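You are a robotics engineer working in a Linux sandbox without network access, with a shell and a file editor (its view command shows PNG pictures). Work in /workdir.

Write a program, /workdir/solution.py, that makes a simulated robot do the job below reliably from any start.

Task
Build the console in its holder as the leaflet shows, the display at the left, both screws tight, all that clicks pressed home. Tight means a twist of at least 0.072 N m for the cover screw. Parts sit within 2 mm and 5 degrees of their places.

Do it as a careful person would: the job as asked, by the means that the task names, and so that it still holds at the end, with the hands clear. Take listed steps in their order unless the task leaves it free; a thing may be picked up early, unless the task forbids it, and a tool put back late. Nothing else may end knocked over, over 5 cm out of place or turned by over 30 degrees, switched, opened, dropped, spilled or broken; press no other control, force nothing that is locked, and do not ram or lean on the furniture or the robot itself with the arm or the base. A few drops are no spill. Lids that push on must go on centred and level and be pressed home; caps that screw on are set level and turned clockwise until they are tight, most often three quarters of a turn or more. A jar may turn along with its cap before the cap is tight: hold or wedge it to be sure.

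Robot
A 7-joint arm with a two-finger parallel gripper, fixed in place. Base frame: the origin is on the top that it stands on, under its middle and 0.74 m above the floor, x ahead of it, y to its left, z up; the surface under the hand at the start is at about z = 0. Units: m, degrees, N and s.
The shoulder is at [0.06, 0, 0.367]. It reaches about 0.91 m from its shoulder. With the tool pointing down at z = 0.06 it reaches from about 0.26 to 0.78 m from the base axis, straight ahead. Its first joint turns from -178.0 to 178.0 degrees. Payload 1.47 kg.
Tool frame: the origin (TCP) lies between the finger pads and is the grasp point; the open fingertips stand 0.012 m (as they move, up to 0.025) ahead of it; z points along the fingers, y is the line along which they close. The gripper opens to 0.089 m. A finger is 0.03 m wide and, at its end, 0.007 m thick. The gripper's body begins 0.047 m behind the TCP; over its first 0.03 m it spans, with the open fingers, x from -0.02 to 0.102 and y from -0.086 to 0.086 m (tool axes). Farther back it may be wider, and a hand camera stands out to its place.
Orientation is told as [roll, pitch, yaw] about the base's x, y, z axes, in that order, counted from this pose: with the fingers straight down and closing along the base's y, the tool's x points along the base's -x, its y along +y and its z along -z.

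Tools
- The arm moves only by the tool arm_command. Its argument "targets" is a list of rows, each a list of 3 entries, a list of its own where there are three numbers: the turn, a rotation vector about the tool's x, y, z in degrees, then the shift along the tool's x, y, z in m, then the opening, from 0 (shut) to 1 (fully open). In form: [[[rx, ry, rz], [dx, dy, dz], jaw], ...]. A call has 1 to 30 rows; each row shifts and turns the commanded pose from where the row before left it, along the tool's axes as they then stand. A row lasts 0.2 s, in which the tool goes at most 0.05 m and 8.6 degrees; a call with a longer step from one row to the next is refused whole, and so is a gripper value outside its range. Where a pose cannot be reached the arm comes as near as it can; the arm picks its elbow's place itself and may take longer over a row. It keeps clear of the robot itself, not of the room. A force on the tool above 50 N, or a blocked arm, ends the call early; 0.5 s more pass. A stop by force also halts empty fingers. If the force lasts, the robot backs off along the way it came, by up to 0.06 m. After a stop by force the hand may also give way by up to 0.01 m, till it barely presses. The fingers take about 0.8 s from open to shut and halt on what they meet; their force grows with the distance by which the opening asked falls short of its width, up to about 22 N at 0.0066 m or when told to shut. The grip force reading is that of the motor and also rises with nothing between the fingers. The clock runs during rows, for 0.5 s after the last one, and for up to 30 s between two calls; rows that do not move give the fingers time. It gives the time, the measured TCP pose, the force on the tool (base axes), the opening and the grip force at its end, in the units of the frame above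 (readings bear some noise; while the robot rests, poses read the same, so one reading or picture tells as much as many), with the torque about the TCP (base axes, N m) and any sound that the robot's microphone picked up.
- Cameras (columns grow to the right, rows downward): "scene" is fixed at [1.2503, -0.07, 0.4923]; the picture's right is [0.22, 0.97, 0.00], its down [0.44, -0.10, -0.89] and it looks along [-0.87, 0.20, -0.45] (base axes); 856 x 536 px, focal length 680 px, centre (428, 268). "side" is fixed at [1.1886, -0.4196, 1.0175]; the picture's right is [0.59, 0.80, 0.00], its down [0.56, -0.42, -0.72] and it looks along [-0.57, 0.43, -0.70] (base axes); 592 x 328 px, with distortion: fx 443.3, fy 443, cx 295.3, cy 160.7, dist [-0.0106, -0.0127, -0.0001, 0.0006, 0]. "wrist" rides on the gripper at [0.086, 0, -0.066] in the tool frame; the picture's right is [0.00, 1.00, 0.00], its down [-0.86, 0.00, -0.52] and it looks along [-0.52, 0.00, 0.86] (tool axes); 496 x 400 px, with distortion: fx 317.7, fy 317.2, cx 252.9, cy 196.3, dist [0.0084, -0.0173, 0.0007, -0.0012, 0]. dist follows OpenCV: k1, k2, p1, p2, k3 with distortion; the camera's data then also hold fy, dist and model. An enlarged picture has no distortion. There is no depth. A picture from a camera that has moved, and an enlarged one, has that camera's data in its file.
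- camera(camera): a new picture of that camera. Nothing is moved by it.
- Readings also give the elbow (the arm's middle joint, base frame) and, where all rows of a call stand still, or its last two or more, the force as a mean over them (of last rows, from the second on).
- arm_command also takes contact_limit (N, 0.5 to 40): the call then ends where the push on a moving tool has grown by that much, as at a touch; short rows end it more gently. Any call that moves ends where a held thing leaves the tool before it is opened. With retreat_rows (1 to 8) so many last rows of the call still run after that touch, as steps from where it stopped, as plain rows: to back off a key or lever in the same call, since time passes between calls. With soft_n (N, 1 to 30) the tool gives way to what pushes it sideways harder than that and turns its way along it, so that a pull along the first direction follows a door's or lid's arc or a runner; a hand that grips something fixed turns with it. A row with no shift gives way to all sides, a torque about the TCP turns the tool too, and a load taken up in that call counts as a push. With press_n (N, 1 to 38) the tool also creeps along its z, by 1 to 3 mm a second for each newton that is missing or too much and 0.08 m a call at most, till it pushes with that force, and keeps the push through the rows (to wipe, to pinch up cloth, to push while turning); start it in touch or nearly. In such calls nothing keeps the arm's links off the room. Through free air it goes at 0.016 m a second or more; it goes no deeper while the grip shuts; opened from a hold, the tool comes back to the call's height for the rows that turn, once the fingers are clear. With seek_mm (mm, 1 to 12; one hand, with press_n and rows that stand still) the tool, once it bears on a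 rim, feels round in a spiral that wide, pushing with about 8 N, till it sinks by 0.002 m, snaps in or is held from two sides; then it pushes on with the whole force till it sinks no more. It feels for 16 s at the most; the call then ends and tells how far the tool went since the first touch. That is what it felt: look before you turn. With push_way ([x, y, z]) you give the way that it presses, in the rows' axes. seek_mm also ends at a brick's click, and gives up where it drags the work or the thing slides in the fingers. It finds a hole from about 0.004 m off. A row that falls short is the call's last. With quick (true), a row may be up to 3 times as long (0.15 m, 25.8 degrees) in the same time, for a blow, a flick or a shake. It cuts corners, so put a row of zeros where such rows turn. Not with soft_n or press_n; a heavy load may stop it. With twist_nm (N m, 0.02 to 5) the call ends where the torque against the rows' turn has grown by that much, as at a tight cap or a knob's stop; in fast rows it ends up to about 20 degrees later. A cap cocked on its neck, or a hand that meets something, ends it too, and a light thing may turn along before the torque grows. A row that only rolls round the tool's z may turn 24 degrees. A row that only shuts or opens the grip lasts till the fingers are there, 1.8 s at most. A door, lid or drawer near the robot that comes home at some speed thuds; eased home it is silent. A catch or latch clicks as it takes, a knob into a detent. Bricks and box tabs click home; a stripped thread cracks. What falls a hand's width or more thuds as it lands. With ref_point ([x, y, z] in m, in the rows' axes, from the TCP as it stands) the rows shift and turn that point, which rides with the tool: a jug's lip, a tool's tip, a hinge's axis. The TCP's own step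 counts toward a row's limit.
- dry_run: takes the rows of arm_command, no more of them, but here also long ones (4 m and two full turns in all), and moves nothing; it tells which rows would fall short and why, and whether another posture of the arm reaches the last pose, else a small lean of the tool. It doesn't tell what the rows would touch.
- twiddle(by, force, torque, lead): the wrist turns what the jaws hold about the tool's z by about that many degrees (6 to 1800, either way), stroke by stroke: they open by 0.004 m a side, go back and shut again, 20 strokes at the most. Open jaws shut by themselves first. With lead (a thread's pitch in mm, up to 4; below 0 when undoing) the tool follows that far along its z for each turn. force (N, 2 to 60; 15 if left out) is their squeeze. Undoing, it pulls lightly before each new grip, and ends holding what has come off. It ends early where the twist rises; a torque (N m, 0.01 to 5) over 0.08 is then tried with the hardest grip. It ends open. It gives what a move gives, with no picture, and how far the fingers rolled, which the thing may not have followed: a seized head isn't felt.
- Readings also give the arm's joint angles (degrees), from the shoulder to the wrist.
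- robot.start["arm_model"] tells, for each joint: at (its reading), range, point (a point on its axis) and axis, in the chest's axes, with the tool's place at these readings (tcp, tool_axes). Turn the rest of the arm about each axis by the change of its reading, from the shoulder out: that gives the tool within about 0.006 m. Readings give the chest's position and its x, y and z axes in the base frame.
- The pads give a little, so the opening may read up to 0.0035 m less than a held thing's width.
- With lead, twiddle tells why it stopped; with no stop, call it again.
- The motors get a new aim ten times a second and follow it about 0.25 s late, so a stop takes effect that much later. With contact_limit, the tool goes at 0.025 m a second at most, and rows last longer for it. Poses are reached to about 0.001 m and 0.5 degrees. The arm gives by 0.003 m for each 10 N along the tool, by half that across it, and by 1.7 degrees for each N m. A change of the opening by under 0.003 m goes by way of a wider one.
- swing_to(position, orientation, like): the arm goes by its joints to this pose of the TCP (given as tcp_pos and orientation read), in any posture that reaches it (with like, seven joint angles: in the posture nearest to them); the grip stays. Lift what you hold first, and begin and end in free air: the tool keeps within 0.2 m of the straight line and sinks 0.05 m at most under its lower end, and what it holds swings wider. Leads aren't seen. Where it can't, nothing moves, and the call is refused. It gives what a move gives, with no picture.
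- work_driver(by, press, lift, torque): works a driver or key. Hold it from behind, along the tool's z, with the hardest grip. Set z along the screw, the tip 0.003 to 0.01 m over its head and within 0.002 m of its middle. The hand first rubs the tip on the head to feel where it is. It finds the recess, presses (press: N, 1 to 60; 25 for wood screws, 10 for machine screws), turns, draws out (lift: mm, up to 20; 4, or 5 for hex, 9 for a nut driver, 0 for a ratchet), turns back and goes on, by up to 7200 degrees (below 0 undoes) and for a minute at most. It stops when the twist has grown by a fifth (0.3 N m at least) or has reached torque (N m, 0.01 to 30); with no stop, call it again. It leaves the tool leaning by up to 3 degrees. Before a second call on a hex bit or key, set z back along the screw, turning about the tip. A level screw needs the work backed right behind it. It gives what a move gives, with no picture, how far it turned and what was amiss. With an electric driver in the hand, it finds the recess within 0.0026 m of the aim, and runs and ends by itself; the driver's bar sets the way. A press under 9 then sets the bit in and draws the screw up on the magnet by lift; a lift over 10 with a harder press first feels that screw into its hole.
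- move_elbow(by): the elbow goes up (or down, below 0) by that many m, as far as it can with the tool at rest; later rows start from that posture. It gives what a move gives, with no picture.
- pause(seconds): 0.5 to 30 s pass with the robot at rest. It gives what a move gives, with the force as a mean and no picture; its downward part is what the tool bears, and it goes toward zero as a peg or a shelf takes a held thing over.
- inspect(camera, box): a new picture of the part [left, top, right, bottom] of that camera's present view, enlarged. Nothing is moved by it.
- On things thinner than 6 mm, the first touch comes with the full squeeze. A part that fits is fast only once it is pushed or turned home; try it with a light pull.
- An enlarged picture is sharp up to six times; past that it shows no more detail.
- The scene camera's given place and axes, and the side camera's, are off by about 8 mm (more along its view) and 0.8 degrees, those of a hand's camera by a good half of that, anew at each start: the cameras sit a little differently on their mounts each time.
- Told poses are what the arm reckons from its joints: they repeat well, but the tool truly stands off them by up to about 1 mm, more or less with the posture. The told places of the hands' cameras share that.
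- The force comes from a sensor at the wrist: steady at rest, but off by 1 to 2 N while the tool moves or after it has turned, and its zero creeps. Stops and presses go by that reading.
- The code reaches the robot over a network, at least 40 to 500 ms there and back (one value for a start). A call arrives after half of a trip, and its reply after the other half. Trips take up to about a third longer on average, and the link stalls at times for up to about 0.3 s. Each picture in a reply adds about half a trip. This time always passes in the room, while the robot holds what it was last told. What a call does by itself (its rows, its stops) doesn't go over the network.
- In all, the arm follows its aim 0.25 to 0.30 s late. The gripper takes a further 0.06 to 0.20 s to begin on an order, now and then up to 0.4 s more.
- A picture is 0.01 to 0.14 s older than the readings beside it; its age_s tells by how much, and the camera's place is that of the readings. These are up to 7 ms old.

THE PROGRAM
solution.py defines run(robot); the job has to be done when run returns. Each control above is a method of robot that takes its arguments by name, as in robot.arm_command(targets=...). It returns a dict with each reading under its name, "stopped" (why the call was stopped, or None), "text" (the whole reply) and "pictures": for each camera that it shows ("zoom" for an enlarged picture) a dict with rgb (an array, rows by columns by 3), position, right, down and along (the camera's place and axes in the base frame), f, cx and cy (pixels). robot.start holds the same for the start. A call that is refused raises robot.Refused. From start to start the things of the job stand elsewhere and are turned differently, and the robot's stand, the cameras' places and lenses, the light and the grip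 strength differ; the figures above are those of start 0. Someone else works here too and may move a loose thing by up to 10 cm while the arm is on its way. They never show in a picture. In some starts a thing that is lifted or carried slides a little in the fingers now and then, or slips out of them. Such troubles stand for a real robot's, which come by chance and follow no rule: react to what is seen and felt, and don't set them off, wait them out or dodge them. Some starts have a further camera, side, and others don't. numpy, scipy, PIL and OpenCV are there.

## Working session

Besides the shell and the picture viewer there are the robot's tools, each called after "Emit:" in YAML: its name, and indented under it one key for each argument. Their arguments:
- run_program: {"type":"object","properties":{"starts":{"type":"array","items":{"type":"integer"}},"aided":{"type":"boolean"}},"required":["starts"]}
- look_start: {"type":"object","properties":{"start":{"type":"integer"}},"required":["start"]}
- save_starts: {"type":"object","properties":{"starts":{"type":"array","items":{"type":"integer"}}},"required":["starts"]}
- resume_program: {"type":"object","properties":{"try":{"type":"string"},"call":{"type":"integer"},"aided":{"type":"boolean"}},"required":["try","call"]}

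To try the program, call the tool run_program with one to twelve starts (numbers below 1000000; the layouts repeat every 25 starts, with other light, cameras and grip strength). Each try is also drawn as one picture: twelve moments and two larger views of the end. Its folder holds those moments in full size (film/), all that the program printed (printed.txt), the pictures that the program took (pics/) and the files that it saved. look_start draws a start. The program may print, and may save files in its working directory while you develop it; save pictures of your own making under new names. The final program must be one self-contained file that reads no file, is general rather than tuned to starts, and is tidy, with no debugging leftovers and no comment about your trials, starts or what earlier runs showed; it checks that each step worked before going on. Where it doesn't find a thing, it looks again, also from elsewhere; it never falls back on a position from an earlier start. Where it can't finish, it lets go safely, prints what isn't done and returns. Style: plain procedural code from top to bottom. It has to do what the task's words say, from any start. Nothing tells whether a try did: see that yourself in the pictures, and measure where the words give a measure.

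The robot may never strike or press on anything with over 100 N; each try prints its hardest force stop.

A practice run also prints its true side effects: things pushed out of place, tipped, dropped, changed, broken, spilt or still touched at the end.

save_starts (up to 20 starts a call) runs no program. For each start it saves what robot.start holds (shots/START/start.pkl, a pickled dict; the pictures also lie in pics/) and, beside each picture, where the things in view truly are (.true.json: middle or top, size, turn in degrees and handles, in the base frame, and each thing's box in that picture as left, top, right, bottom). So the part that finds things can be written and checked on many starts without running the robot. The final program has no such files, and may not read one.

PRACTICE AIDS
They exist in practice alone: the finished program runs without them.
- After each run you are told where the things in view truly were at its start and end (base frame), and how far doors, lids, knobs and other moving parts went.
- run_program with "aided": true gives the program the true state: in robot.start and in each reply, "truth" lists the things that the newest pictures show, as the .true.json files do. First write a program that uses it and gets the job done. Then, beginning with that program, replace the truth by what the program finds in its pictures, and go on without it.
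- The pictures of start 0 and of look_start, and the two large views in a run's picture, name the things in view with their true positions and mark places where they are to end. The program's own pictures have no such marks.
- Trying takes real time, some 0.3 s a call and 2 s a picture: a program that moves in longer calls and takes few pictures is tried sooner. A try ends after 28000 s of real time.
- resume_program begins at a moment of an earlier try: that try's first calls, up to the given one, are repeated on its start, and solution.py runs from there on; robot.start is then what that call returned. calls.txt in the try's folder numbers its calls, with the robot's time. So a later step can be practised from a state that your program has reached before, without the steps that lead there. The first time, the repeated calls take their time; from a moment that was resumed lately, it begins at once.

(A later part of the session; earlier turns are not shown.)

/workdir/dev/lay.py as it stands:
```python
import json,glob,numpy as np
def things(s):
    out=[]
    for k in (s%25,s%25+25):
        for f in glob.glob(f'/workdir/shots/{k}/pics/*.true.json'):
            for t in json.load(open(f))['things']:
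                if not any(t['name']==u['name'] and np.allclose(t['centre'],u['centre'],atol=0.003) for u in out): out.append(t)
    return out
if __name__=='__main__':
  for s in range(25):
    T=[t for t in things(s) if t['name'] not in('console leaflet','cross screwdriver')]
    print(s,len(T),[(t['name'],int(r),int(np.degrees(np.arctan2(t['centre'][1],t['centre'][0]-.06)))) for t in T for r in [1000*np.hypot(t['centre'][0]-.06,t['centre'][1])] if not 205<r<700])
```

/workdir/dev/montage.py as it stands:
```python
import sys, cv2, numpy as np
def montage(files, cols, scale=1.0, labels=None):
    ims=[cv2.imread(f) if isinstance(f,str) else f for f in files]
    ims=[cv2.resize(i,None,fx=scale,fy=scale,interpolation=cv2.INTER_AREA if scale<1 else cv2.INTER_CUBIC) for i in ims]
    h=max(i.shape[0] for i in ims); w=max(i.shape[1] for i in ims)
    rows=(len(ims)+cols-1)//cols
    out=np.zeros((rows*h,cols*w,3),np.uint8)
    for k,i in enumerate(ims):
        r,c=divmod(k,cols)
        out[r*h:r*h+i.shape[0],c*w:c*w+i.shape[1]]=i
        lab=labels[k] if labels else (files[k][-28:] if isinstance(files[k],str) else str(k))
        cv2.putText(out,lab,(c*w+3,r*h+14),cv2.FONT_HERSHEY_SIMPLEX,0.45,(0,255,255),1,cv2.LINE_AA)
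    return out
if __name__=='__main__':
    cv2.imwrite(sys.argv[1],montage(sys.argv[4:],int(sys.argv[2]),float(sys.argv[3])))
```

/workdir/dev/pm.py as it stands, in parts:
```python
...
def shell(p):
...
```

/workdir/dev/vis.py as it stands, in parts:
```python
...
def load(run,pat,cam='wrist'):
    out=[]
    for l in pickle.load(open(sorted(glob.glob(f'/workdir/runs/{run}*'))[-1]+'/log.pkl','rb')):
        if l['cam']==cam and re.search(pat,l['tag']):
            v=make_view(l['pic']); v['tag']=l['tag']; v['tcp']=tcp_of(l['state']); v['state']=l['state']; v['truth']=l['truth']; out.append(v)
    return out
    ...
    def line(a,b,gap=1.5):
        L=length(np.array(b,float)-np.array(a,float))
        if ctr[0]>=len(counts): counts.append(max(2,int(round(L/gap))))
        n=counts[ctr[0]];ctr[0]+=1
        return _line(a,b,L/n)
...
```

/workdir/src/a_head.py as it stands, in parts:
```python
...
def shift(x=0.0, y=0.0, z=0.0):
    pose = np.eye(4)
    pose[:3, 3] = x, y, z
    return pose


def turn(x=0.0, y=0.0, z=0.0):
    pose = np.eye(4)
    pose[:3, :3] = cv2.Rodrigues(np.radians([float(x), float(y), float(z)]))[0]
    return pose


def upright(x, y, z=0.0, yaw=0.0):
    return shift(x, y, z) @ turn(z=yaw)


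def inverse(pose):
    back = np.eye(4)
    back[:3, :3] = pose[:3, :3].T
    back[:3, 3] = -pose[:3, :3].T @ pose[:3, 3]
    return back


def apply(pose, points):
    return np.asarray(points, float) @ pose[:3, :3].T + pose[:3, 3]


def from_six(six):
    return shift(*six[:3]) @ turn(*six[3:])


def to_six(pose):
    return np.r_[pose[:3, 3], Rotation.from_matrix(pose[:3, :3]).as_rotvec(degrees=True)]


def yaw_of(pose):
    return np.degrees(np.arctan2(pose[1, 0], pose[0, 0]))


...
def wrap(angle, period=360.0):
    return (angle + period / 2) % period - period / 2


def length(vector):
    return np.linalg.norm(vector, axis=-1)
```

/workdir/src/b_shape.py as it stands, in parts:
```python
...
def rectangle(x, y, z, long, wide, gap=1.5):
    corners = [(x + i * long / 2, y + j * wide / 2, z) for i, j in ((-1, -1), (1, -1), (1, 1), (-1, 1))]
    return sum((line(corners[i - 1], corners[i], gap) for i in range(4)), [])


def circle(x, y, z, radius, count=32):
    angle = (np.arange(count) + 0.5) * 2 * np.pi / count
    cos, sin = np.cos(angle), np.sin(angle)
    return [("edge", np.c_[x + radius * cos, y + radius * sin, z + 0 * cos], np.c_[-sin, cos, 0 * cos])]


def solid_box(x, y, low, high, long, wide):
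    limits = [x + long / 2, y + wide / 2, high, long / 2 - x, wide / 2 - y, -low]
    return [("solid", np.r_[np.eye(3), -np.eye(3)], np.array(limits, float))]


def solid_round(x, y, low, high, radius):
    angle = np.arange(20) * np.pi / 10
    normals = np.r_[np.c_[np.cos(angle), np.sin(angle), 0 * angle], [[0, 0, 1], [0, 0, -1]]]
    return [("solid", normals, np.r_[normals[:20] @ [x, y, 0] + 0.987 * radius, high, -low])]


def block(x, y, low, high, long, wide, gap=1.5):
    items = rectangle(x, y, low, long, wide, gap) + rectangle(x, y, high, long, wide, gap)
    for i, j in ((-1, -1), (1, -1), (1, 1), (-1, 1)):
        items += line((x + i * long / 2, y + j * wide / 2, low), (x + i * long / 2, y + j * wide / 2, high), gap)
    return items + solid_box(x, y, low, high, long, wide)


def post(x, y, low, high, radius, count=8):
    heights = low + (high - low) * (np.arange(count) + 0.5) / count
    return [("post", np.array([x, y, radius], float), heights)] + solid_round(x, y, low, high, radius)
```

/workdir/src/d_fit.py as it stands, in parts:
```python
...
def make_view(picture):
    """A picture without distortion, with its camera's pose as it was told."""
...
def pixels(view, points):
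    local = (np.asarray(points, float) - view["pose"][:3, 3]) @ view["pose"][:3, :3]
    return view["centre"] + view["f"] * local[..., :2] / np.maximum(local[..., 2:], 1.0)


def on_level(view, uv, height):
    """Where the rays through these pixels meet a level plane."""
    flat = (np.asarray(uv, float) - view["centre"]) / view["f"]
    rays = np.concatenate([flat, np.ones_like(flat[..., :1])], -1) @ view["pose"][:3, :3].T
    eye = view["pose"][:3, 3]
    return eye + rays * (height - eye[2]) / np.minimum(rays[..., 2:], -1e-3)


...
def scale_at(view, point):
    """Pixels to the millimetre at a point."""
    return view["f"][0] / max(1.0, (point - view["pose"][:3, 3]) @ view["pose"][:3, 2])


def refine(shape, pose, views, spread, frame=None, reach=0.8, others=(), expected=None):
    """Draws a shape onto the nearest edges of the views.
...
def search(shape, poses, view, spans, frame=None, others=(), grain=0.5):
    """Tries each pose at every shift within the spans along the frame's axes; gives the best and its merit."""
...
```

View /workdir/view/m1.jpg

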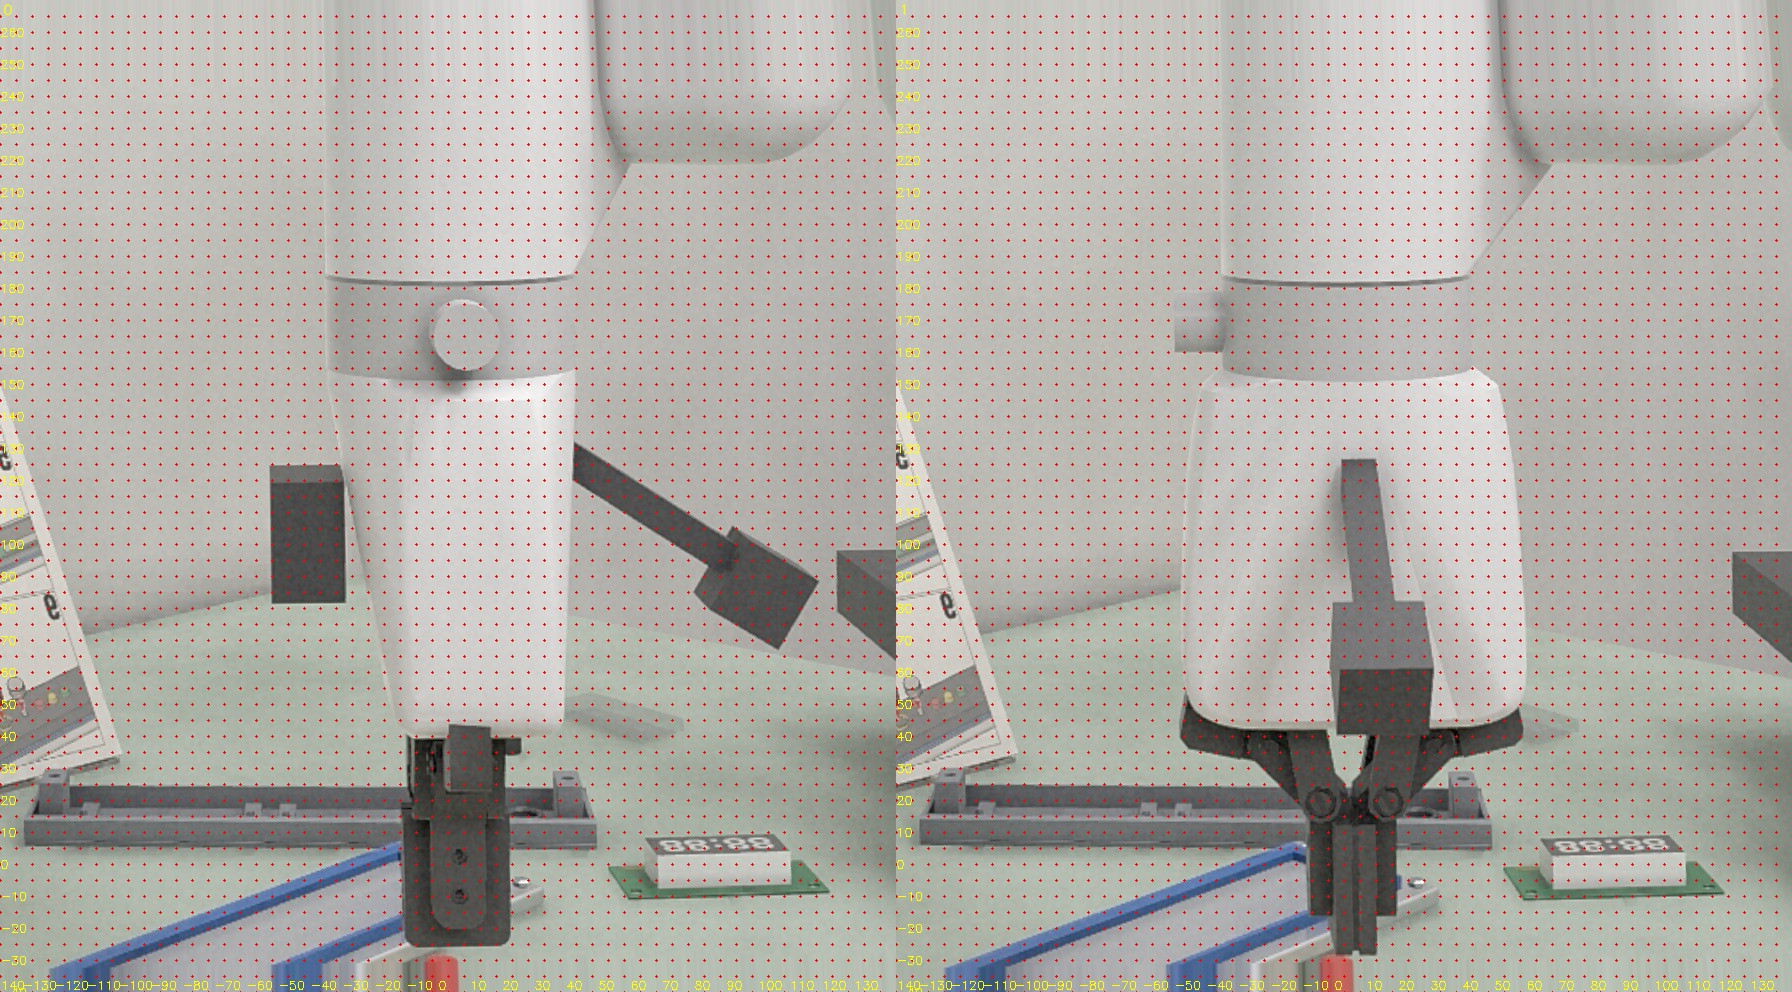

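```bash
cd /workdir && cat > src/c_parts.py <<'EOF'
# ---------------------------------------------------------------- the parts and the hand

def frame_walls(low, high, long, wide, thick):
    items = []
    for side in (-1, 1):
        items += solid_box(side * (long - thick) / 2, 0, low, high, thick, wide)
        items += solid_box(0, side * (wide - thick) / 2, low, high, long, thick)
    return items


def holder_shape():
    items = rectangle(0, 0, 0, 270.9, 52.9) + rectangle(0, 0, 3.7, 270.9, 52.9) + rectangle(0, 0, 5.8, 274.9, 56.9)
    items += rectangle(0, 0, 0, 280.9, 62.9) + rectangle(0, 0, 5.8, 280.9, 62.9)
    return items + frame_walls(0, 3.7, 280.9, 62.9, 5) + frame_walls(0, 5.8, 280.9, 62.9, 3)


def shell_shape():
    items = rectangle(0, 0, 0, 270, 52) + rectangle(0, 0, 11.7, 270, 52) + rectangle(0, 0, 13.2, 264, 46)
    items += solid_box(0, 0, 0, 3, 270, 52) + frame_walls(0, 11.7, 270, 52, 3) + frame_walls(0, 13.2, 267, 49, 1.5)
    for x in (-124, 124):
        items += block(x, 0, 3, 25.5, 12, 24, 1) + circle(x, 0, 25.5, 3.1, 20)
    for x in (-108, -28, -10.5, 82.5):
        items += rectangle(x, 0, 6, 7.8, 38, 1) + post(x, 13, 6, 11, 2) + circle(x, 13, 13, 1.1, 12)
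    return items + circle(102, 0, 8, 8.6, 48) + circle(102, 0, 8, 7.35, 48)


def board_shape(long, hole):
    items = rectangle(0, 0, 1.6, long, 40) + solid_box(0, 0, 0, 1.6, long, 40)
    return items + circle(-hole, 13, 1.6, 2.55, 20) + circle(hole, 13, 1.6, 2.55, 20)


def key_board_shape():
    items = board_shape(104, 46.5) + block(32, 0, 1.6, 13, 13.9, 13.9) + post(32, 0, 13, 31.7, 3, 12)
    for x in (-36, -15, 6):
        items += block(x, 0, 1.6, 7.9, 11.8, 11.8) + post(x, 0, 7.9, 12.5, 2.55, 5) + circle(x, 0, 7.9, 2.55, 16)
    return items + circle(32, 0, 33.2, 1.8, 12)


def cover_shape():
    items = block(0, 0, 0, 20, 276.6, 58.6) + rectangle(-68, 0, 20, 66, 27.8) + circle(68, 0, 20, 4.5, 24)
    for x in (0, 21, 42):
        items += circle(x, 0, 20, 7.85)
    items += circle(-124, 0, 20, 3.1, 24) + circle(124, 0, 20, 3.1, 24) + solid_round(101, 0, 20, 25, 11.95)
    return items + circle(101, 0, 20, 11.95, 48) + circle(101, 0, 25, 11.95, 48) + circle(101, 0, 25, 10.25, 48)


def turned_shape(radius, shoulder, *rings):
    """A round part: a cylinder up to its shoulder, and further rings as (radius, height)."""
    items = post(0, 0, 0, shoulder, radius, 12) + circle(0, 0, 0, radius, 40) + circle(0, 0, shoulder, radius, 40)
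    return items + sum((circle(0, 0, z, r, int(8 + 3 * r)) + solid_round(0, 0, 0, z, r) for r, z in rings), [])


def screw_shape():
    items = post(0, 0, 0.5, 13.3, 2.5, 12) + circle(0, 0, 0.5, 2.5, 20) + post(0, 0, 13.3, 16.5, 4.5, 3)
    return items + sum((circle(0, 0, z, r) for r, z in ((4.5, 13.3), (4.5, 16.5), (3.64, 17.5), (2.86, 17.5))), [])


def window_shape():
    return block(0, 0, 2.5, 9.7, 72, 34) + rectangle(0, 0, 0, 65, 27)


def tip_reach(opening):
    """How far the fingertips stand ahead of the TCP; the fingers swing on arcs."""
    return np.sqrt(55 ** 2 - (opening / 2 - 9) ** 2) - 29.2


def finger_solids(opening):
    tip, items = tip_reach(opening), []
    for side in (-1, 1):
        items += solid_box(0, side * (opening / 2 + 3.5), tip - 45, tip, 33, 7.6)
        items += solid_box(0, side * (opening / 2 + 10), tip - 45, tip - 10, 19, 7)
        items += solid_box(0, side * (opening / 2 + 26), -60, tip - 37, 46, 48)
    return items


def open_fingers_shape():
    items = []
    for side in (-1, 1):
        items += line((16, side * 51.19, 8), (16, side * 51.19, 0), 0.7)
        items += line((15.3, side * 47.2, 11.75), (15.3, side * 50.4, 11.75), 0.3)
        items += line((11, side * 44.45, 12.5), (-11, side * 44.45, 12.5), 1)
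        items += line((-14.93, side * 44.45, 7), (-14.93, side * 44.45, -15), 1)
        items += line((9, side * 57.39, -1), (9, side * 57.39, -18), 1)
    return items


HOLDER = holder_shape()
HOLDER_FLOOR = 8.0
BUTTON = turned_shape(7, 17.6, (6.2, 19.8), (4, 20.7))

# size: the box round the part. period: the turn after which it is the same again (0: it is round).
# seat: its place in the shell. grips: (place along x, turn of the hand, width, height of the fingertips).
PARTS = {
    "shell": dict(shape=shell_shape(), size=(270, 52, 26), period=360, seat=(0, 0, 0), grips=[(0, 0, 52, 7)]),
    "display board": dict(shape=board_shape(90, 40) + block(0, 0, 1.6, 16.6, 59.8, 23.8), size=(90, 40, 17),
                          period=360, seat=(-68, 0, 6), grips=[(0, 0, 24, 8)]),
    "key board": dict(shape=key_board_shape(), size=(104, 40, 33), period=360, seat=(36, 0, 6),
                      grips=[(-4.5, 0, 12, 3)]),
    "beeper": dict(shape=turned_shape(6.5, 15.1, (1.2, 15.8)), size=(13, 13, 16), period=0, seat=(102, 0, 3),
                   grips=[(0, 0, 13, 9)]),
    "green button": dict(shape=BUTTON, size=(14, 14, 21), period=0, seat=(0, 0, 15), grips=[(0, 0, 14, 8)]),
    "yellow button": dict(shape=BUTTON, size=(14, 14, 21), period=0, seat=(21, 0, 15), grips=[(0, 0, 14, 8)]),
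    "red button": dict(shape=BUTTON, size=(14, 14, 21), period=0, seat=(42, 0, 15), grips=[(0, 0, 14, 8)]),
    "cover": dict(shape=cover_shape(), size=(277, 59, 25), period=360, seat=(0, 0, 8), grips=[(0, 0, 58.6, 6)]),
    "left screw": dict(shape=screw_shape(), size=(9, 9, 18), period=0, seat=(-124, 0, 15), grips=[(0, 0, 9, 13.5)]),
    "right screw": dict(shape=screw_shape(), size=(9, 9, 18), period=0, seat=(124, 0, 15), grips=[(0, 0, 9, 13.5)]),
    "window": dict(shape=window_shape(), size=(72, 34, 10), period=180, seat=(-68, 0, 25.5), grips=[(0, 0, 34, 3.6)]),
    "knob": dict(shape=turned_shape(11.9, 15, (11.3, 15.8)), size=(24, 24, 16), period=0, seat=(68, 0, 29),
                 grips=[(0, 0, 24, 6)]),
    "safety tag": dict(shape=turned_shape(9, 7.1) + block(0, 0, 7.1, 23.3, 18.2, 5.8), size=(19, 18, 24),
                       period=180, seat=(101, 0, 28), grips=[(0, 0, 6, 10)]),
}


EOF
cat > src/e_arm.py <<'EOF'
# ---------------------------------------------------------------- the arm and its camera
# "rig" is a dict with all that the program knows: the robot, its commanded pose ("aim"), its
# measured pose ("tool"), the camera's mount, and where the things lie.

DOWN = turn(y=180)
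WIDE_OPEN = 88.9


def note(rig, reply):
    tool = shift(*1000 * np.array(reply["tcp_pos"]))
    tool[:3, :3] = Rotation.from_euler("xyz", reply["orientation"], degrees=True).as_matrix()
    rig.update(reply=reply, tool=tool @ DOWN, width=1000 * reply["width"])
    return reply


def between(start, goals, step=45.0, angle=8.0):
    """The poses, a row apart, on straight lines through the goals."""
    poses = []
    for goal in goals:
        way = to_six(inverse(start) @ goal)
        count = int(max(length(way[:3]) / step, length(way[3:]) / angle)) + 1
        poses += [start @ from_six(way * (index + 1) / count) for index in range(count)]
        start = goal
    return poses


def rows_through(start, poses, opening):
    ways = [to_six(inverse(first) @ second) for first, second in zip([start] + poses, poses)]
    return [[way[3:].tolist(), (way[:3] / 1000).tolist(), float(np.clip(opening / WIDE_OPEN, 0, 1))] for way in ways]


def move(rig, goals, step=45.0, settle=2, **options):
    """Moves through the goals; gives the reason if the robot stopped on the way."""
    poses = between(rig["aim"], goals, step) + [goals[-1]] * settle
    for first in range(0, len(poses), 30):
        batch = poses[first:first + 30]
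        reply = note(rig, rig["robot"].arm_command(targets=rows_through(rig["aim"], batch, rig["opening"]), **options))
        rig["aim"] = rig["tool"] if reply["stopped"] else batch[-1]
        if reply["stopped"]:
            return reply["stopped"]
    return None


def set_fingers(rig, opening):
    rig["opening"] = opening
    move(rig, [rig["aim"]], settle=1)


def swing(rig, goal, like=None):
    """Goes to a pose by the joints, which also ties the commanded pose to it anew."""
    orientation = Rotation.from_matrix((goal @ DOWN)[:3, :3]).as_euler("xyz", degrees=True)
    like = rig["reply"]["joint angles"] if like is None else like
    reply = note(rig, rig["robot"].swing_to(position=(goal[:3, 3] / 1000).tolist(), orientation=orientation.tolist(),
                                            like=[float(angle) for angle in like]))
    rig["aim"] = rig["tool"] if reply["stopped"] else goal
    return reply["stopped"]


def corners(size, pose, margin=0.0):
    long, wide, high = np.array(size) / [2, 2, 1] + margin
    return apply(pose, [(x, y, z) for x in (-long, long) for y in (-wide, wide) for z in (-margin, high)])


def look(rig, points=None):
    """A view from the hand camera, enlarged round the points if some are given."""
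    camera = dict(rig["wrist"], pose=rig["tool"] @ rig["mount"])
    if points is None:
        picture = rig["robot"].camera(camera="wrist")["pictures"]["wrist"]
    else:
        limit = np.array(camera["rgb"].shape[1::-1])
        uv = np.clip(pixels(camera, points), 0, limit)
        half = limit * np.clip(((uv.max(0) - uv.min(0)) / limit).max(), 1 / 5, 1) / 2
        middle = np.clip((uv.max(0) + uv.min(0)) / 2, half, limit - half)
        box = [int(round(value)) for value in (*(middle - half), *(middle + half))]
        picture = rig["robot"].inspect(camera="wrist", box=box)["pictures"]["zoom"]
    return dict(make_view(picture), pose=camera["pose"], tool=rig["tool"],
                hiders=[(finger_solids(rig["width"]), rig["tool"])])


def calibrate_mount(rig):
    """Finds how the hand camera sits on the hand, from the outline of the open fingers."""
    shape, tool = open_fingers_shape(), rig["tool"]
    views = [look(rig, apply(tool, [(x, side * y, z) for x in (-22, 22) for y in (40, 62) for z in (-10, 18)]))
             for side in (-1, 1)]
    camera, best = views[0]["pose"], (tool, 0.0)
    for view in views:
        for depth in range(-12, 13, 3):
            pose = search(shape, [shift(*camera[:3, 2] * depth) @ tool], view, (10, 10, 0), camera)[0]
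            for reach in (1.5, 0.8):
                pose, share = refine(shape, pose, views, (9, 9, 9, 0.5, 0.5, 0.5), camera, reach, expected=tool)
            best = max(best, (pose, share), key=lambda fit: fit[1])
    if best[1] > 0.75:
        rig["mount"] = inverse(best[0]) @ camera
    return best[1] > 0.75


EOF
cat > dev/h0.py <<'EOF'

# ---- dev harness
import pickle, time, traceback
np.set_printoptions(precision=2,suppress=True,linewidth=170)
LOG=[]; TAG=['']
_look=look
def look(rig,points=None):
    v=_look(rig,points)
    LOG.append(dict({k:v[k] for k in('f','centre','pose','tool','told')},png=cv2.imencode('.png',v['rgb'])[1],tag=TAG[0],width=rig['width'],mount=rig['mount'])); v['log']=LOG[-1]; v['log']['fits']=[]
    return v
def scene_zoom(rig,P,half,tag):
    c=make_view(SCENE[0]); u=pixels(c,P); h=half*scale_at(c,P)
    box=[int(x) for x in np.clip([u[0]-h*1.6,u[1]-h,u[0]+h*1.6,u[1]+h],0,[856,536]*2)]
    try: v=make_view(rig['robot'].inspect(camera='scene',box=box)['pictures']['zoom'])
    except Exception as e: return
    LOG.append(dict({k:v[k] for k in('f','centre','pose','told')},png=cv2.imencode('.png',v['rgb'])[1],tag='S '+tag,tool=rig['tool'],width=rig['width'],fits=[]))
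SCENE=[None]
PLAIN=('time','tcp_pos','orientation','force','wrist_torque','width','finger_force','joint angles','elbow','chest position','chest axes','mean force',"joints allow a turn about the tool's z of",'truth')
def extra(r): return [l for l in r['text'].split('\n') if l.split(':')[0] not in PLAIN]
def say(rig,tag,ref=None):
    r=rig['reply']; print('  ',tag,'t',r['time'],rig['tool'][:3,3]-(0 if ref is None else ref[:3,3]),'F',r.get('mean force') or r['force'],'T',r['wrist_torque'],'w %.1f'%rig['width'],r['finger_force'],*extra(r))
def dump(rig):
    pickle.dump(LOG,open('log.pkl','wb'))
NAMES={'console shell':'shell','console cover':'cover','display window':'window','speed knob':'knob'}
def new_rig(robot):
    rig={'robot':robot,'opening':WIDE_OPEN}; note(rig,robot.start); rig['aim']=rig['tool']
    pics=robot.start.get('pictures') or {}
    rig['wrist']=make_view(pics['wrist'] if 'wrist' in pics else robot.camera(camera='wrist')['pictures']['wrist']); rig['mount']=inverse(rig['tool'])@rig['wrist']['told']
    SCENE[0]=pics['scene'] if 'scene' in pics else robot.camera(camera='scene')['pictures']['scene']
    return rig
def roll_of(T): return wrap(yaw_of(T)-np.degrees(np.arctan2(T[1,3],T[0,3]-60)))
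def simple_travel(rig,goal,z=130):
    a=rig['aim']; p0=a[:3,3].copy(); p1=goal[:3,3].copy(); p0[2]=max(z,p0[2]); p1[2]=max(z,p1[2]); r0,r1=roll_of(a),roll_of(goal); P=[]
    for t in np.linspace(0,1,int(2+max(abs(r1-r0)/23,length(p1-p0)/130))):
        p=p0+(p1-p0)*t; P.append(upright(*p,r0+(r1-r0)*t+np.degrees(np.arctan2(p[1],p[0]-60))+180)@DOWN)
    s=move(rig,P+[goal])
    if s: print('   TRAVEL STOP',s)
    return s
def run(robot):
    rig=new_rig(robot)
    try: job(rig)
    except Exception: traceback.print_exc()
    dump(rig)
EOF
cat > dev/p1.py <<'EOF'
def best_flip(T): return min((T,T@turn(z=180)),key=lambda T:abs(roll_of(T)))
def fit(name,pose,views,spread,**kw):
    T,sh=refine(PARTS[name]['shape'] if name in PARTS else HOLDER,pose,views,spread,**kw)
    for v in views: v['log']['fits']=[f for f in v['log']['fits'] if f[0]!=name]+[(name,T)]
    return T,sh
def setup(rig):
    H=HOLD; TAG[0]='calib'
    simple_travel(rig,best_flip(H@shift(0,0,200)@DOWN)); print('calib',calibrate_mount(rig))
    TAG[0]='holder'; v=look(rig,corners((281,63,6),H,35))
    H,m=search(HOLDER,[H@turn(z=a) for a in np.arange(-4,4.1,.5)],v,(40,40,0),grain=1); H,sh=fit('holder',H,[v],(5,5,.5,.01,.01,2),reach=1.5); print(H[:3,3],yaw_of(H),m,sh)
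    V=[]
    for x in(-120,120):
        G=best_flip(H@shift(x,0,70)@DOWN); simple_travel(rig,G@shift(-60*(x>0)),90); V.append(look(rig,corners((50,63,6),H@shift(x),5)))
    H,sh=fit('holder',H,V,(2,2,2,.01,.01,1),reach=1); print(H[:3,3],yaw_of(H),sh)
    rig['holder']=H; rig['console']=H; rig['built']={}
def pick(rig,name,pose,off=0):
    part=PARTS[name]; x,a,w,h=part['grips'][0]; seat=rig['console']@shift(*part['seat']); print(name)
    opts=[]
    for sym in ([0] if part['period']==360 else [0,180] if part['period'] else range(0,360,15)):
        for flip in(0,180):
            g=shift(x+off,0,h+tip_reach(w))@turn(z=flip)@DOWN; P=pose@turn(z=sym)
            opts.append((abs(roll_of(P@g))**3+abs(roll_of(seat@g))**3,len(opts),P,g))
    _,_,pose,g=min(opts,key=lambda o:o[:2]); rnd=part['period']==0
    rig['opening']=WIDE_OPEN; TAG[0]=name+' look'
    simple_travel(rig,shift(z=70)@pose@g@shift(-40*(abs(roll_of(pose@g))>60 or length(pose[:2,3])>330))); v1=look(rig,corners(part['size'],pose,12))
    T,m=search(part['shape'],[pose@turn(z=a) for a in([0] if rnd else np.arange(-2,2.1,1))],v1,(10,10,0)); T,sh=fit(name,T,[v1],(3,3,.01,.01,.01,.01 if rnd else 3))
    move(rig,[shift(z=30)@T@g]); v2=look(rig,corners(part['size'],T,4)); T,sh2=fit(name,T,[v1,v2],(3,3,1,.01,.01,.01 if rnd else 3))
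    print('   found',to_six(inverse(pose)@T),'%.2f %.2f %.2f'%(m,sh,sh2))
    set_fingers(rig,w+10); move(rig,[T@g],step=15); say(rig,'down',T@g); set_fingers(rig,0); say(rig,'shut',T@g)
    TAG[0]=name+' grasp'; v=look(rig,corners(part['size'],T,3)); T2,sh=fit(name,T,[v],(1,1,.01,.3,.01,.01 if rnd else 1),frame=T); held=inverse(rig['tool'])@T2
    print('   grasp',to_six(g@held),'%.2f'%sh); rig['held']=held
def hover(rig,name,up=25):
    part=PARTS[name]; held=rig['held']; rnd=part['period']==0
    seat=rig['console']@shift(*part['seat']); G=seat@inverse(held)
    simple_travel(rig,shift(z=up+15)@G); swing(rig,shift(z=up)@G); move(rig,[rig['aim']],settle=0); TAG[0]=name+' hover'
    v=look(rig,np.r_[corners(part['size'],seat,12),corners(part['size'],shift(z=up)@seat,3)])
    T=rig['tool']@held; T2,sh=fit(name,T,[v],(1,1,.01,.3,.5,.01 if rnd else 1)); print('   hover',to_six(inverse(T)@T2),'%.2f'%sh,end=' ')
    T3,sh=refine(part['shape'],T,[v],(2,1,2,.3,2,.01 if rnd else 1)); print('free',to_six(inverse(T)@T3),'%.2f'%sh)
    rig['held']=held=inverse(rig['tool'])@T2
    base=BASE.get(name)
    if base:
        B=rig['built'][base]; others=[(part['shape'],T2)]+[(PARTS[k]['shape'],P) for k,P in rig['built'].items() if k!=base and k!='window']+[(HOLDER,rig['holder'])]
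        B2,sh=fit(base,B,[v],(.7,.7,.01,.01,.01,.1),others=others,frame=seat); seat2=B2@inverse(B)@seat; print('   target',to_six(inverse(seat)@seat2),'%.2f'%sh)
        seat=B2@shift(*(np.array(part['seat'])-PARTS[base]['seat']))
    return seat,seat@inverse(held)
Z3=[0,0,0]
def press(rig,f,n=6,**kw): note(rig,rig['robot'].arm_command(targets=[[Z3,Z3,rig['opening']/WIDE_OPEN]]*n,press_n=f,**kw))
def unload(rig,f):
    rig['aim']=rig['tool']@shift(z=f/2.65); move(rig,[rig['tool']],step=4)
def place(rig,name,up=25,forces=(4,8,14,22)):
    part=PARTS[name]; seat,G=hover(rig,name,up)
    move(rig,[shift(z=-4)@G],step=3,settle=0,contact_limit=2); say(rig,'touch',G)
    for f in forces: press(rig,f); say(rig,f'press{f}',G)
    unload(rig,f); say(rig,'unload',G)
    set_fingers(rig,part['grips'][0][2]+5); say(rig,'open',G)
    check(rig,name,seat,G)
def check(rig,name,seat,G):
    part=PARTS[name]; rnd=part['period']==0
    if move(rig,[shift(z=45)@G],step=15): move(rig,[shift(z=45)@G],step=15)
    set_fingers(rig,WIDE_OPEN); TAG[0]=name+' check'; V=[look(rig,corners(part['size'],seat,8))]
    move(rig,[shift(z=45)@G@shift(-65)]); V.append(look(rig,corners(part['size'],seat,8)))
    others=[(PARTS[k]['shape'],P) for k,P in rig['built'].items() if k!='window' and k!=name]+[(HOLDER,rig['holder'])]
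    T,m=search(part['shape'],[seat],V[0],(0,0,9),others=others,grain=.3)
    T,sh=fit(name,T,V,(1,1,2,.01,.01,.01 if rnd else 1),others=others); print('   check',to_six(inverse(rig['console'])@T),'%.2f'%sh)
    rig['built'][name]=T
    if name=='shell': rig['console']=T
    scene_zoom(rig,seat[:3,3],60,name)
    pickle.dump({k:v for k,v in rig.items() if k in('mount','holder','console','built')},open(f'state_{name}.pkl','wb'))
BASE={'display board':'shell','key board':'shell','beeper':'shell','green button':'key board','yellow button':'key board','red button':'key board','left screw':'cover','right screw':'cover','window':'cover','knob':'cover','safety tag':'cover'}
def job(rig):
    setup(rig)
    for name in list(PARTS)[:8]:
        pick(rig,name,ROUGH[name],-4 if name=='beeper' else 0); place(rig,name,{'cover':38,'beeper':28}.get(name,18))
EOF
cat > dev/mk.py <<'EOF'
"""mk.py LAYOUT file... : experiment build with rough places of one layout"""
import sys,glob,pickle
sys.path.insert(0,'/workdir/dev')
from lay import things
exec(open('/workdir/dev/vis.py').read())
s=int(sys.argv[1]); N={'console shell':'shell','console cover':'cover','display window':'window','speed knob':'knob'}; R={}
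for t in things(s):
    n=N.get(t['name'],t['name'])
    if n=='cover screw': n='right screw' if 'left screw' in R else 'left screw'
    R[n]=(1000*t['centre'][0],1000*t['centre'][1],1000*t['foot_top_z'][0],t['yaw'])
v=make_view(pickle.load(open(f'/workdir/shots/{s}/start.pkl','rb'))['pictures']['scene']); c=v['light']
m=((c[...,2]>1.5*c[...,0]+10)&(c[...,2]>1.25*c[...,1])).astype(np.uint8); n,lab,st,_=cv2.connectedComponentsWithStats(cv2.dilate(m,np.ones((3,3))))
best=None
for i in range(1,n):
    P=on_level(v,np.argwhere((lab==i)&(m>0))[:,::-1],11)[:,:2].astype(np.float32); (x,y),(a,b),an=cv2.minAreaRect(P); e=abs(max(a,b)-285)+abs(min(a,b)-68)
    if best is None or e<best[0]: best=e,x,y
print(best,R)
src=''.join(open(f).read() for f in sorted(glob.glob('/workdir/src/[a-e]_*.py')))
src+=f'ROUGH={{k:upright(*v) for k,v in {R!r}.items()}}\nHOLD=upright({best[1]},{best[2]},8,{R["console leaflet"][3]})\n'
open('/workdir/solution.py','w').write(src+open('/workdir/dev/h0.py').read()+''.join(open(f'/workdir/dev/{f}.py').read() for f in sys.argv[2:]))
EOF
python dev/mk.py 12 p1; python - <<'EOF'
import sys; sys.path.insert(0,'/workdir/dev')
from lay import things
for s in range(25):
    T=things(s); L=[t for t in T if t['name']=='console leaflet'][0]['yaw']
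    print(s,L,[(t['name'][-7:],int((t['yaw']-L+180)%360-180)) for t in T if t['name'] in('console shell','console cover','display board','key board')])
EOF
```

```text
(10.505157470703125, 426.4466552734375, 203.8896026611328) {'shell': (265.0, 412.0, 0.0, 1.0), 'display board': (313.0, 76.0, 0.0, -65.0), 'key board': (-31.0, 256.0, 0.0, -104.0), 'cover': (586.0, 377.0, 0.0, 3.0), 'green button': (668.0, 206.0, 0.0, -65.0), 'yellow button': (477.0, 85.0, 0.0, -32.0), 'red button': (494.0, 173.0, 0.0, -150.0), 'left screw': (525.0, 137.0, 0.0, 84.0), 'right screw': (616.0, 148.0, 0.0, -4.0), 'beeper': (120.0, 350.0, 0.0, 32.0), 'window': (199.0, 277.0, 0.0, -102.0), 'knob': (442.0, 127.0, 0.0, -131.0), 'safety tag': (610.0, 215.0, 0.0, -148.0), 'console leaflet': (349.0, 610.0, 0.0, 1.0)}Traceback (most recent call last):
  File "<stdin>", line 4, in <module>
IndexError: list index out of range
```

Emit:
run_program:
  starts: [12]

```text
start 12: the program ran to its end; ended at 288 s after 208 calls; force stops 0; side effects: none; picture: runs/008_start12/film.png
truly, at the start (base frame, m): console shell middle [0.265, 0.412, 0.013], turned 1.0 degrees; display board middle [0.313, 0.076, 0.008], turned -65.0 degrees; key board middle [-0.031, 0.256, 0.017], turned -104.0 degrees; console cover middle [0.586, 0.377, 0.013], turned 3.0 degrees; green button middle [0.668, 0.206, 0.011], turned -65.0 degrees; yellow button middle [0.477, 0.085, 0.011], turned -32.0 degrees; red button middle [0.494, 0.173, 0.011], turned -150.0 degrees; cover screw middle [0.525, 0.137, 0.009], turned 84.0 degrees; cover screw middle [0.616, 0.148, 0.009], turned -4.0 degrees; beeper middle [0.12, 0.35, 0.008], turned 32.0 degrees; display window middle [0.199, 0.277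, 0.005], turned -102.0 degrees; speed knob middle [0.442, 0.127, 0.008], turned -131.0 degrees; safety tag middle [0.61, 0.215, 0.012], turned -148.0 degrees; console leaflet middle [0.349, 0.61, 0.133], turned 1.0 degrees
truly, at the end (base frame, m): console shell middle [0.419, 0.231, 0.026], turned -3.0 degrees; display board middle [0.351, 0.236, 0.027], turned -3.0 degrees; key board middle [0.456, 0.231, 0.036], turned -3.0 degrees; console cover middle [0.419, 0.239, 0.042], turned -1.0 degrees; green button middle [0.413, 0.247, 0.031], turned 151.0 degrees; yellow button middle [0.442, 0.247, 0.03], turned -43.0 degrees; red button middle [0.464, 0.245, 0.03], turned -171.0 degrees; cover screw middle [0.525, 0.137, 0.009], turned 84.0 degrees; cover screw middle [0.616, 0.148, 0.009], turned -4.0 degrees; display window middle [0.199, 0.277, 0.005], turned -102.0 degrees; speed knob middle [0.442, 0.127, 0.008], turned -131.0 degrees; safety tag middle [0.61, 0.215, 0.012], turned -148.0 degrees; console leaflet middle [0.349, 0.61, 0.133], turned 1.0 degrees; cross screwdriver middle [0.702, 0.472, 0.015], turned -173.0 degrees
0.50 0.92 0.95
   down t 229.7 [-9.47 -7.12 -2.31] F [-0.02, 0.07, -0.21] T [-0.01, 0.0, 0.0] w 23.5 0.0
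   shut t 230.9 [-9.47 -7.12 -2.21] F [-0.03, 0.07, 0.1] T [0.01, -0.03, 0.0] w 13.7 28.0
   grasp [11.99  4.59  2.56  0.62 -1.5  -0.21] 0.38
   hover [-0.07 -0.19  0.    0.03  0.24 -0.  ] 0.29 free [-0.48 -0.17 -0.18 -0.01  0.85 -0.  ] 0.32
   target [-0.19 -0.05  0.   -0.   -0.   -0.02] 0.29
   touch t 237.3 [ 1.07 -0.31  7.94] F [-0.1, -0.1, 1.0] T [0.0, 0.01, 0.0] w 13.7 27.6 stopped in row 4: the force on the tool changed by as much as was asked; the commanded pose now lies on the row's line, as far along as the tool got
   press4 t 239.1 [ 1.37 -0.21  7.04] F [-0.12, -0.54, 3.1] T [-0.01, 0.01, 0.0] w 13.7 28.3
   press8 t 241.0 [1.37 2.09 5.64] F [0.1, 1.18, 6.56] T [0.04, 0.02, -0.01] w 13.7 27.4
   press14 t 242.9 [2.77 2.89 3.84] F [-0.56, 1.05, 11.79] T [0.16, 0.14, -0.01] w 13.7 27.7
   press22 t 244.8 [ 5.17  3.79 -0.76] F [0.31, 1.85, 18.14] T [0.05, 0.17, 0.0] w 14.1 28.2
   unload t 246.4 [ 2.47  1.99 -0.26] F [1.77, 1.83, 6.72] T [0.07, 0.03, -0.01] w 14.1 27.5
   open t 248.3 [2.27 2.09 0.84] F [0.08, 0.71, 1.15] T [0.04, 0.01, -0.01] w 19.1 0.9
   check [41.29 -0.03 25.19  0.   -0.    0.15] 0.34
cover
   found [ 0.04  0.45 -0.78  0.   -0.02 -0.07] 0.53 0.93 0.96
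   down t 262.0 [-5.3  -5.05 -6.43] F [0.16, 0.09, -0.1] T [-0.02, 0.01, 0.01] w 68.9 0.1
   shut t 264.0 [-4.1  -5.15 -4.73] F [-0.25, 0.42, 2.51] T [0.1, 0.02, -0.03] w 58.8 27.7
   grasp [ 4.86  5.1   4.79  0.16 -0.42 -0.15] 0.30
   hover [ 0.49  0.17 -0.    0.13 -0.65 -0.39] 0.26 free [ 0.14  0.19 -0.34  0.12 -0.43 -0.35] 0.28
   touch t 271.9 [ 0.34  0.3  17.32] F [-0.1, -0.2, 0.0] T [0.0, -0.06, -0.01] w 58.8 28.1 stopped in row 9: the force on the tool changed by as much as was asked; the commanded pose now lies on the row's line, as far along as the tool got
   press4 t 273.8 [ 1.04  0.6  16.32] F [-0.31, 0.17, 2.86] T [-0.05, -0.31, 0.01] w 58.8 28.1
   press8 t 275.6 [ 1.24  0.7  14.42] F [-0.03, -0.14, 5.21] T [-0.06, -0.46, -0.01] w 58.8 27.5
   press14 t 277.5 [ 1.64  1.   14.02] F [-2.35, -0.54, 12.98] T [-0.23, -0.26, -0.04] w 58.8 27.4
   press22 t 279.4 [ 2.34  1.9  12.92] F [-3.73, -1.69, 20.63] T [-0.41, 0.0, 0.01] w 58.8 27.1
   unload t 281.0 [ 0.44  0.6  13.52] F [0.61, 0.7, 3.35] T [-0.05, -0.29, 0.04] w 58.8 27.7
   open t 282.7 [-0.06  0.4  12.12] F [-0.16, 0.15, 1.78] T [-0.01, 0.0, 0.01] w 63.2 0.1
   check [-0.51  0.08  3.71  0.    0.    0.27] 0.33
```

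```bash
cd /workdir && cut -c1-230 runs/008_start12/printed.txt | head -85
```

```text
calib True
[421.18 243.84   8.32] -1.6680990157954168 0.25867244601249695 0.50970984
[420.49 244.27   7.9 ] -1.516740968160038 0.2501002
shell
   found [-0.26  0.31 -1.02  0.   -0.03 -0.54] 0.38 0.88 0.92
   down t 21.8 [ 0.38 -0.2  -0.19] F [-0.21, 0.34, -0.06] T [-0.08, -0.04, -0.01] w 61.9 0.2
   shut t 23.2 [ 0.18 -0.1   0.01] F [-0.36, 0.31, 0.42] T [-0.08, -0.1, -0.03] w 52.1 27.6
   grasp [-0.17 -0.01  0.01  0.18  0.07 -0.03] 0.84
   hover [ 0.01 -0.01  0.02 -0.04 -0.13  0.02] 0.83 free [ 0.08 -0.    0.54  0.01 -0.09  0.01] 0.95
   touch t 30.7 [0.11 0.34 5.13] F [0.0, 0.1, 0.2] T [-0.01, -0.12, 0.01] w 52.1 27.7 stopped in row 7: the force on the tool changed by as much as was asked; the commanded pose now lies on the row's line, as far along as the tool
   press4 t 32.6 [0.21 0.44 5.03] F [-0.67, -0.41, 2.78] T [-0.05, -0.05, -0.11] w 52.1 27.8
   press8 t 34.5 [0.51 0.64 4.93] F [-0.87, -0.34, 6.65] T [-0.22, 0.36, 0.03] w 52.1 27.8
   press14 t 36.3 [0.51 0.74 4.83] F [-2.99, -1.66, 12.59] T [-0.29, 0.27, 0.05] w 52.1 27.4
   press22 t 38.2 [0.51 1.24 4.33] F [-5.86, -3.41, 20.2] T [-0.23, 0.1, 0.03] w 52.1 27.9
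   unload t 39.8 [ 0.51 -0.06  4.43] F [-0.62, 0.7, 3.32] T [0.0, -0.35, 0.1] w 52.1 27.7
   open t 41.5 [ 0.41 -0.56  4.33] F [0.1, -0.02, 0.27] T [0.0, 0.02, 0.0] w 57.1 0.0
   check [-0.42 -0.41  2.44 -0.    0.    0.04] 0.61
display board
   found [-0.63  0.07 -2.08  0.    0.   -0.42] 0.53 0.71 0.97
   down t 55.6 [ 0.3  -1.4  -0.74] F [0.23, -0.01, -0.12] T [0.03, 0.0, 0.01] w 33.6 0.0
   shut t 57.1 [ 0.2  -1.4  -0.54] F [0.08, -0.16, 0.38] T [0.02, -0.02, 0.0] w 23.9 28.0
   grasp [-1.36  0.05  0.54  0.38 -0.1  -0.23] 0.79
   hover [-0.18 -0.06  0.   -0.12  0.29 -0.04] 0.97 free [ 0.03 -0.05  0.3  -0.14  0.21 -0.05] 0.98
   target [-0.16 -0.32  0.   -0.   -0.    0.1 ] 0.59
   touch t 65.4 [0.45 0.75 1.67] F [-0.1, -0.1, 0.1] T [-0.03, 0.02, 0.01] w 23.9 28.1 stopped in row 8: the force on the tool changed by as much as was asked; the commanded pose now lies on the row's line, as far along as the too
   press4 t 67.3 [0.35 0.75 1.57] F [-0.3, 0.08, 3.27] T [-0.06, 0.08, 0.0] w 23.9 27.7
   press8 t 69.1 [0.45 1.05 1.47] F [-1.54, -0.68, 7.71] T [-0.2, 0.05, -0.03] w 23.9 27.9
   press14 t 71.0 [0.35 1.35 0.57] F [-2.9, -0.26, 12.96] T [-0.3, 0.14, -0.04] w 23.9 28.0
   press22 t 72.9 [ 0.25  2.15 -1.73] F [-5.2, -1.39, 20.15] T [-0.47, 0.15, -0.04] w 24.8 28.0
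   unload t 74.5 [ 0.15  0.65 -1.13] F [-0.02, 0.98, 1.46] T [0.01, 0.0, 0.01] w 24.8 28.0
   open t 76.1 [ 0.25  0.15 -1.73] F [-0.01, 0.2, 0.13] T [0.0, 0.02, 0.0] w 28.3 0.1
   check [-68.05  -0.51   6.24  -0.    -0.    -0.13] 0.56
key board
   found [ 0.02  0.36 -1.49 -0.    0.   -0.52] 0.45 0.88 0.93
   down t 90.9 [-0.18 -1.55 -0.23] F [0.63, 0.16, 2.91] T [-0.04, 0.02, 0.0] w 22.1 0.0
   shut t 92.7 [-0.48 -1.55 -0.23] F [0.26, -0.16, 3.54] T [0.13, 0.03, 0.04] w 12.0 27.9
   grasp [-1.5   0.05  0.24 -0.1  -0.3  -0.09] 0.89
   hover [ 0.17  0.07 -0.   -0.27  0.78  0.09] 0.59 free [ 0.58  0.06 -0.78 -0.31  0.58  0.09] 0.61
   target [-0.44 -0.26  0.    0.   -0.   -0.01] 0.48
   touch t 102.0 [ 1.23  0.33 13.31] F [0.6, 0.0, -0.1] T [-0.02, -0.04, -0.02] w 12.0 27.9 stopped in row 4: the force on the tool changed by as much as was asked; the commanded pose now lies on the row's line, as far along as th
   press4 t 103.9 [ 1.53  0.53 10.71] F [-0.12, 0.14, 2.69] T [-0.05, -0.19, 0.0] w 12.0 28.1
   press8 t 105.7 [2.73 1.63 6.91] F [-0.48, 0.1, 4.91] T [-0.09, 0.01, 0.01] w 5.3 26.5
   press14 t 107.6 [3.13 2.13 6.81] F [-2.43, -0.59, 13.38] T [-0.12, 0.16, 0.06] w 5.3 26.6
   press22 t 109.5 [3.23 2.63 6.81] F [-5.25, -2.05, 21.19] T [-0.21, -0.02, 0.0] w 5.3 26.4
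   unload t 111.1 [1.83 1.83 7.01] F [0.64, 1.22, 4.51] T [-0.04, -0.19, 0.02] w 5.3 26.3
   open t 113.0 [1.93 2.03 7.71] F [-0.07, 0.94, 1.67] T [-0.03, 0.0, 0.0] w 16.8 0.1
   check [35.39 -0.05 10.31  0.   -0.    0.17] 0.55
beeper
   found [-0.06  0.13 -1.58  0.    0.    0.  ] 0.48 0.95 0.92
   down t 129.0 [-2.16 -1.08 -1.17] F [-0.2, 0.48, -0.24] T [-0.08, -0.04, -0.02] w 23.1 0.0
   shut t 130.5 [-2.16 -1.18 -1.17] F [-0.2, 0.34, -0.21] T [-0.07, -0.02, -0.02] w 12.8 27.3
   grasp [ 1.34 -1.42  1.16 -0.03  0.1   0.4 ] 0.54
   hover [-0.16  1.04  0.    0.08  0.12  0.  ] 0.72 free [-0.06  1.03  0.09  0.09  0.09 -0.  ] 0.65
   target [-0.15 -0.15 -0.   -0.   -0.    0.07] 0.51
   touch t 139.6 [0.72 0.63 5.2 ] F [0.3, 0.0, 1.2] T [0.01, -0.01, 0.01] w 12.8 27.5 stopped in row 10: the force on the tool changed by as much as was asked; the commanded pose now lies on the row's line, as far along as the too
   press4 t 141.4 [1.12 0.93 5.  ] F [-0.44, -0.25, 3.65] T [-0.04, -0.01, 0.0] w 12.8 27.6
   press8 t 143.3 [1.52 0.93 4.8 ] F [-1.3, -0.45, 7.32] T [-0.02, -0.06, 0.0] w 12.8 27.9
   press14 t 145.2 [2.02 2.03 4.6 ] F [-3.22, -0.96, 13.33] T [-0.03, -0.04, 0.0] w 12.8 27.7
   press22 t 147.0 [ 3.52  3.33 -0.1 ] F [-3.78, -0.67, 18.29] T [-0.08, -0.01, 0.0] w 12.8 27.8
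   unload t 148.7 [2.02 1.23 0.4 ] F [1.04, 1.22, 5.35] T [0.02, -0.05, -0.01] w 12.8 27.5
   open t 150.4 [2.02 1.23 0.9 ] F [0.32, 0.31, 1.06] T [-0.02, 0.0, 0.0] w 17.6 0.0
   check [102.15   0.17  -5.52  -0.    -0.     0.07] 0.35
green button
   found [ 0.17 -0.34 -0.56  0.    0.    0.  ] 0.49 0.96 0.69
   down t 164.1 [-3.1  -2.26 -3.71] F [0.16, 0.15, 0.07] T [-0.01, 0.02, 0.01] w 23.9 0.1
   shut t 165.5 [-3.1  -2.26 -3.71] F [0.11, 0.12, 0.2] T [-0.01, 0.03, 0.0] w 14.1 27.9
   grasp [ 4.13 -0.04  3.74  0.26 -0.5  -0.1 ] 0.95
   hover [-0.08 -0.12 -0.   -0.23  0.21  0.  ] 0.84 free [-0.41 -0.12 -0.37 -0.25  0.12  0.  ] 0.88
   target [ 0.03 -0.02  0.    0.    0.   -0.02] 0.33
   touch t 172.7 [0.73 0.34 1.81] F [-0.1, 0.1, 1.0] T [-0.02, -0.02, 0.0] w 14.1 27.7 stopped in row 6: the force on the tool changed by as much as was asked; the commanded pose now lies on the row's line, as far along as the too
   press4 t 174.5 [0.73 0.14 1.51] F [-0.01, 0.2, 3.14] T [0.0, -0.03, 0.0] w 14.1 27.9
   press8 t 176.4 [1.33 0.64 1.01] F [-0.49, -0.74, 7.6] T [-0.09, -0.02, -0.01] w 14.1 27.9
   press14 t 178.2 [2.43 1.54 0.31] F [-1.12, -0.04, 12.49] T [-0.04, -0.02, 0.0] w 14.1 27.7
   press22 t 180.1 [ 6.63  1.74 -5.59] F [1.04, -0.66, 17.18] T [-0.15, -0.05, 0.01] w 14.1 27.8
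   unload t 181.7 [ 1.73 -0.36 -4.99] F [4.05, 0.22, 4.03] T [-0.05, -0.06, -0.01] w 14.1 27.3
   open t 183.6 [ 0.13  0.44 -6.19] F [0.3, 0.0, 0.17] T [0.01, -0.03, 0.0] w 19.1 0.1
   check [-0.64  0.05 14.73  0.   -0.    0.14] 0.37
yellow button
   found [-0.49  0.1  -1.6  -0.    0.    0.  ] 0.53 0.94 0.75
   down t 197.4 [-6.4  -1.78 -0.76] F [0.08, 0.01, -0.13] T [0.0, 0.02, -0.01] w 23.9 0.1
   shut t 198.8 [-6.4  -1.68 -0.76] F [0.05, 0.03, 0.02] T [0.01, 0.0, 0.0] w 14.1 27.5
   grasp [ 6.41  0.03  0.85  0.3  -0.8  -0.1 ] 0.90
   hover [ 0.1  -0.    0.    0.03 -0.25  0.  ] 0.89 free [ 0.63 -0.01  0.7   0.02  0.08 -0.  ] 0.97
   target [-0.17 -0.4  -0.    0.   -0.    0.03] 0.40
   touch t 205.0 [0.44 0.07 9.92] F [0.1, 0.3, 0.4] T [-0.02, 0.02, 0.0] w 14.1 27.9 stopped in row 3: the force on the tool changed by as much as was asked; the commanded pose now lies on the row's line, as far along as the tool 
```

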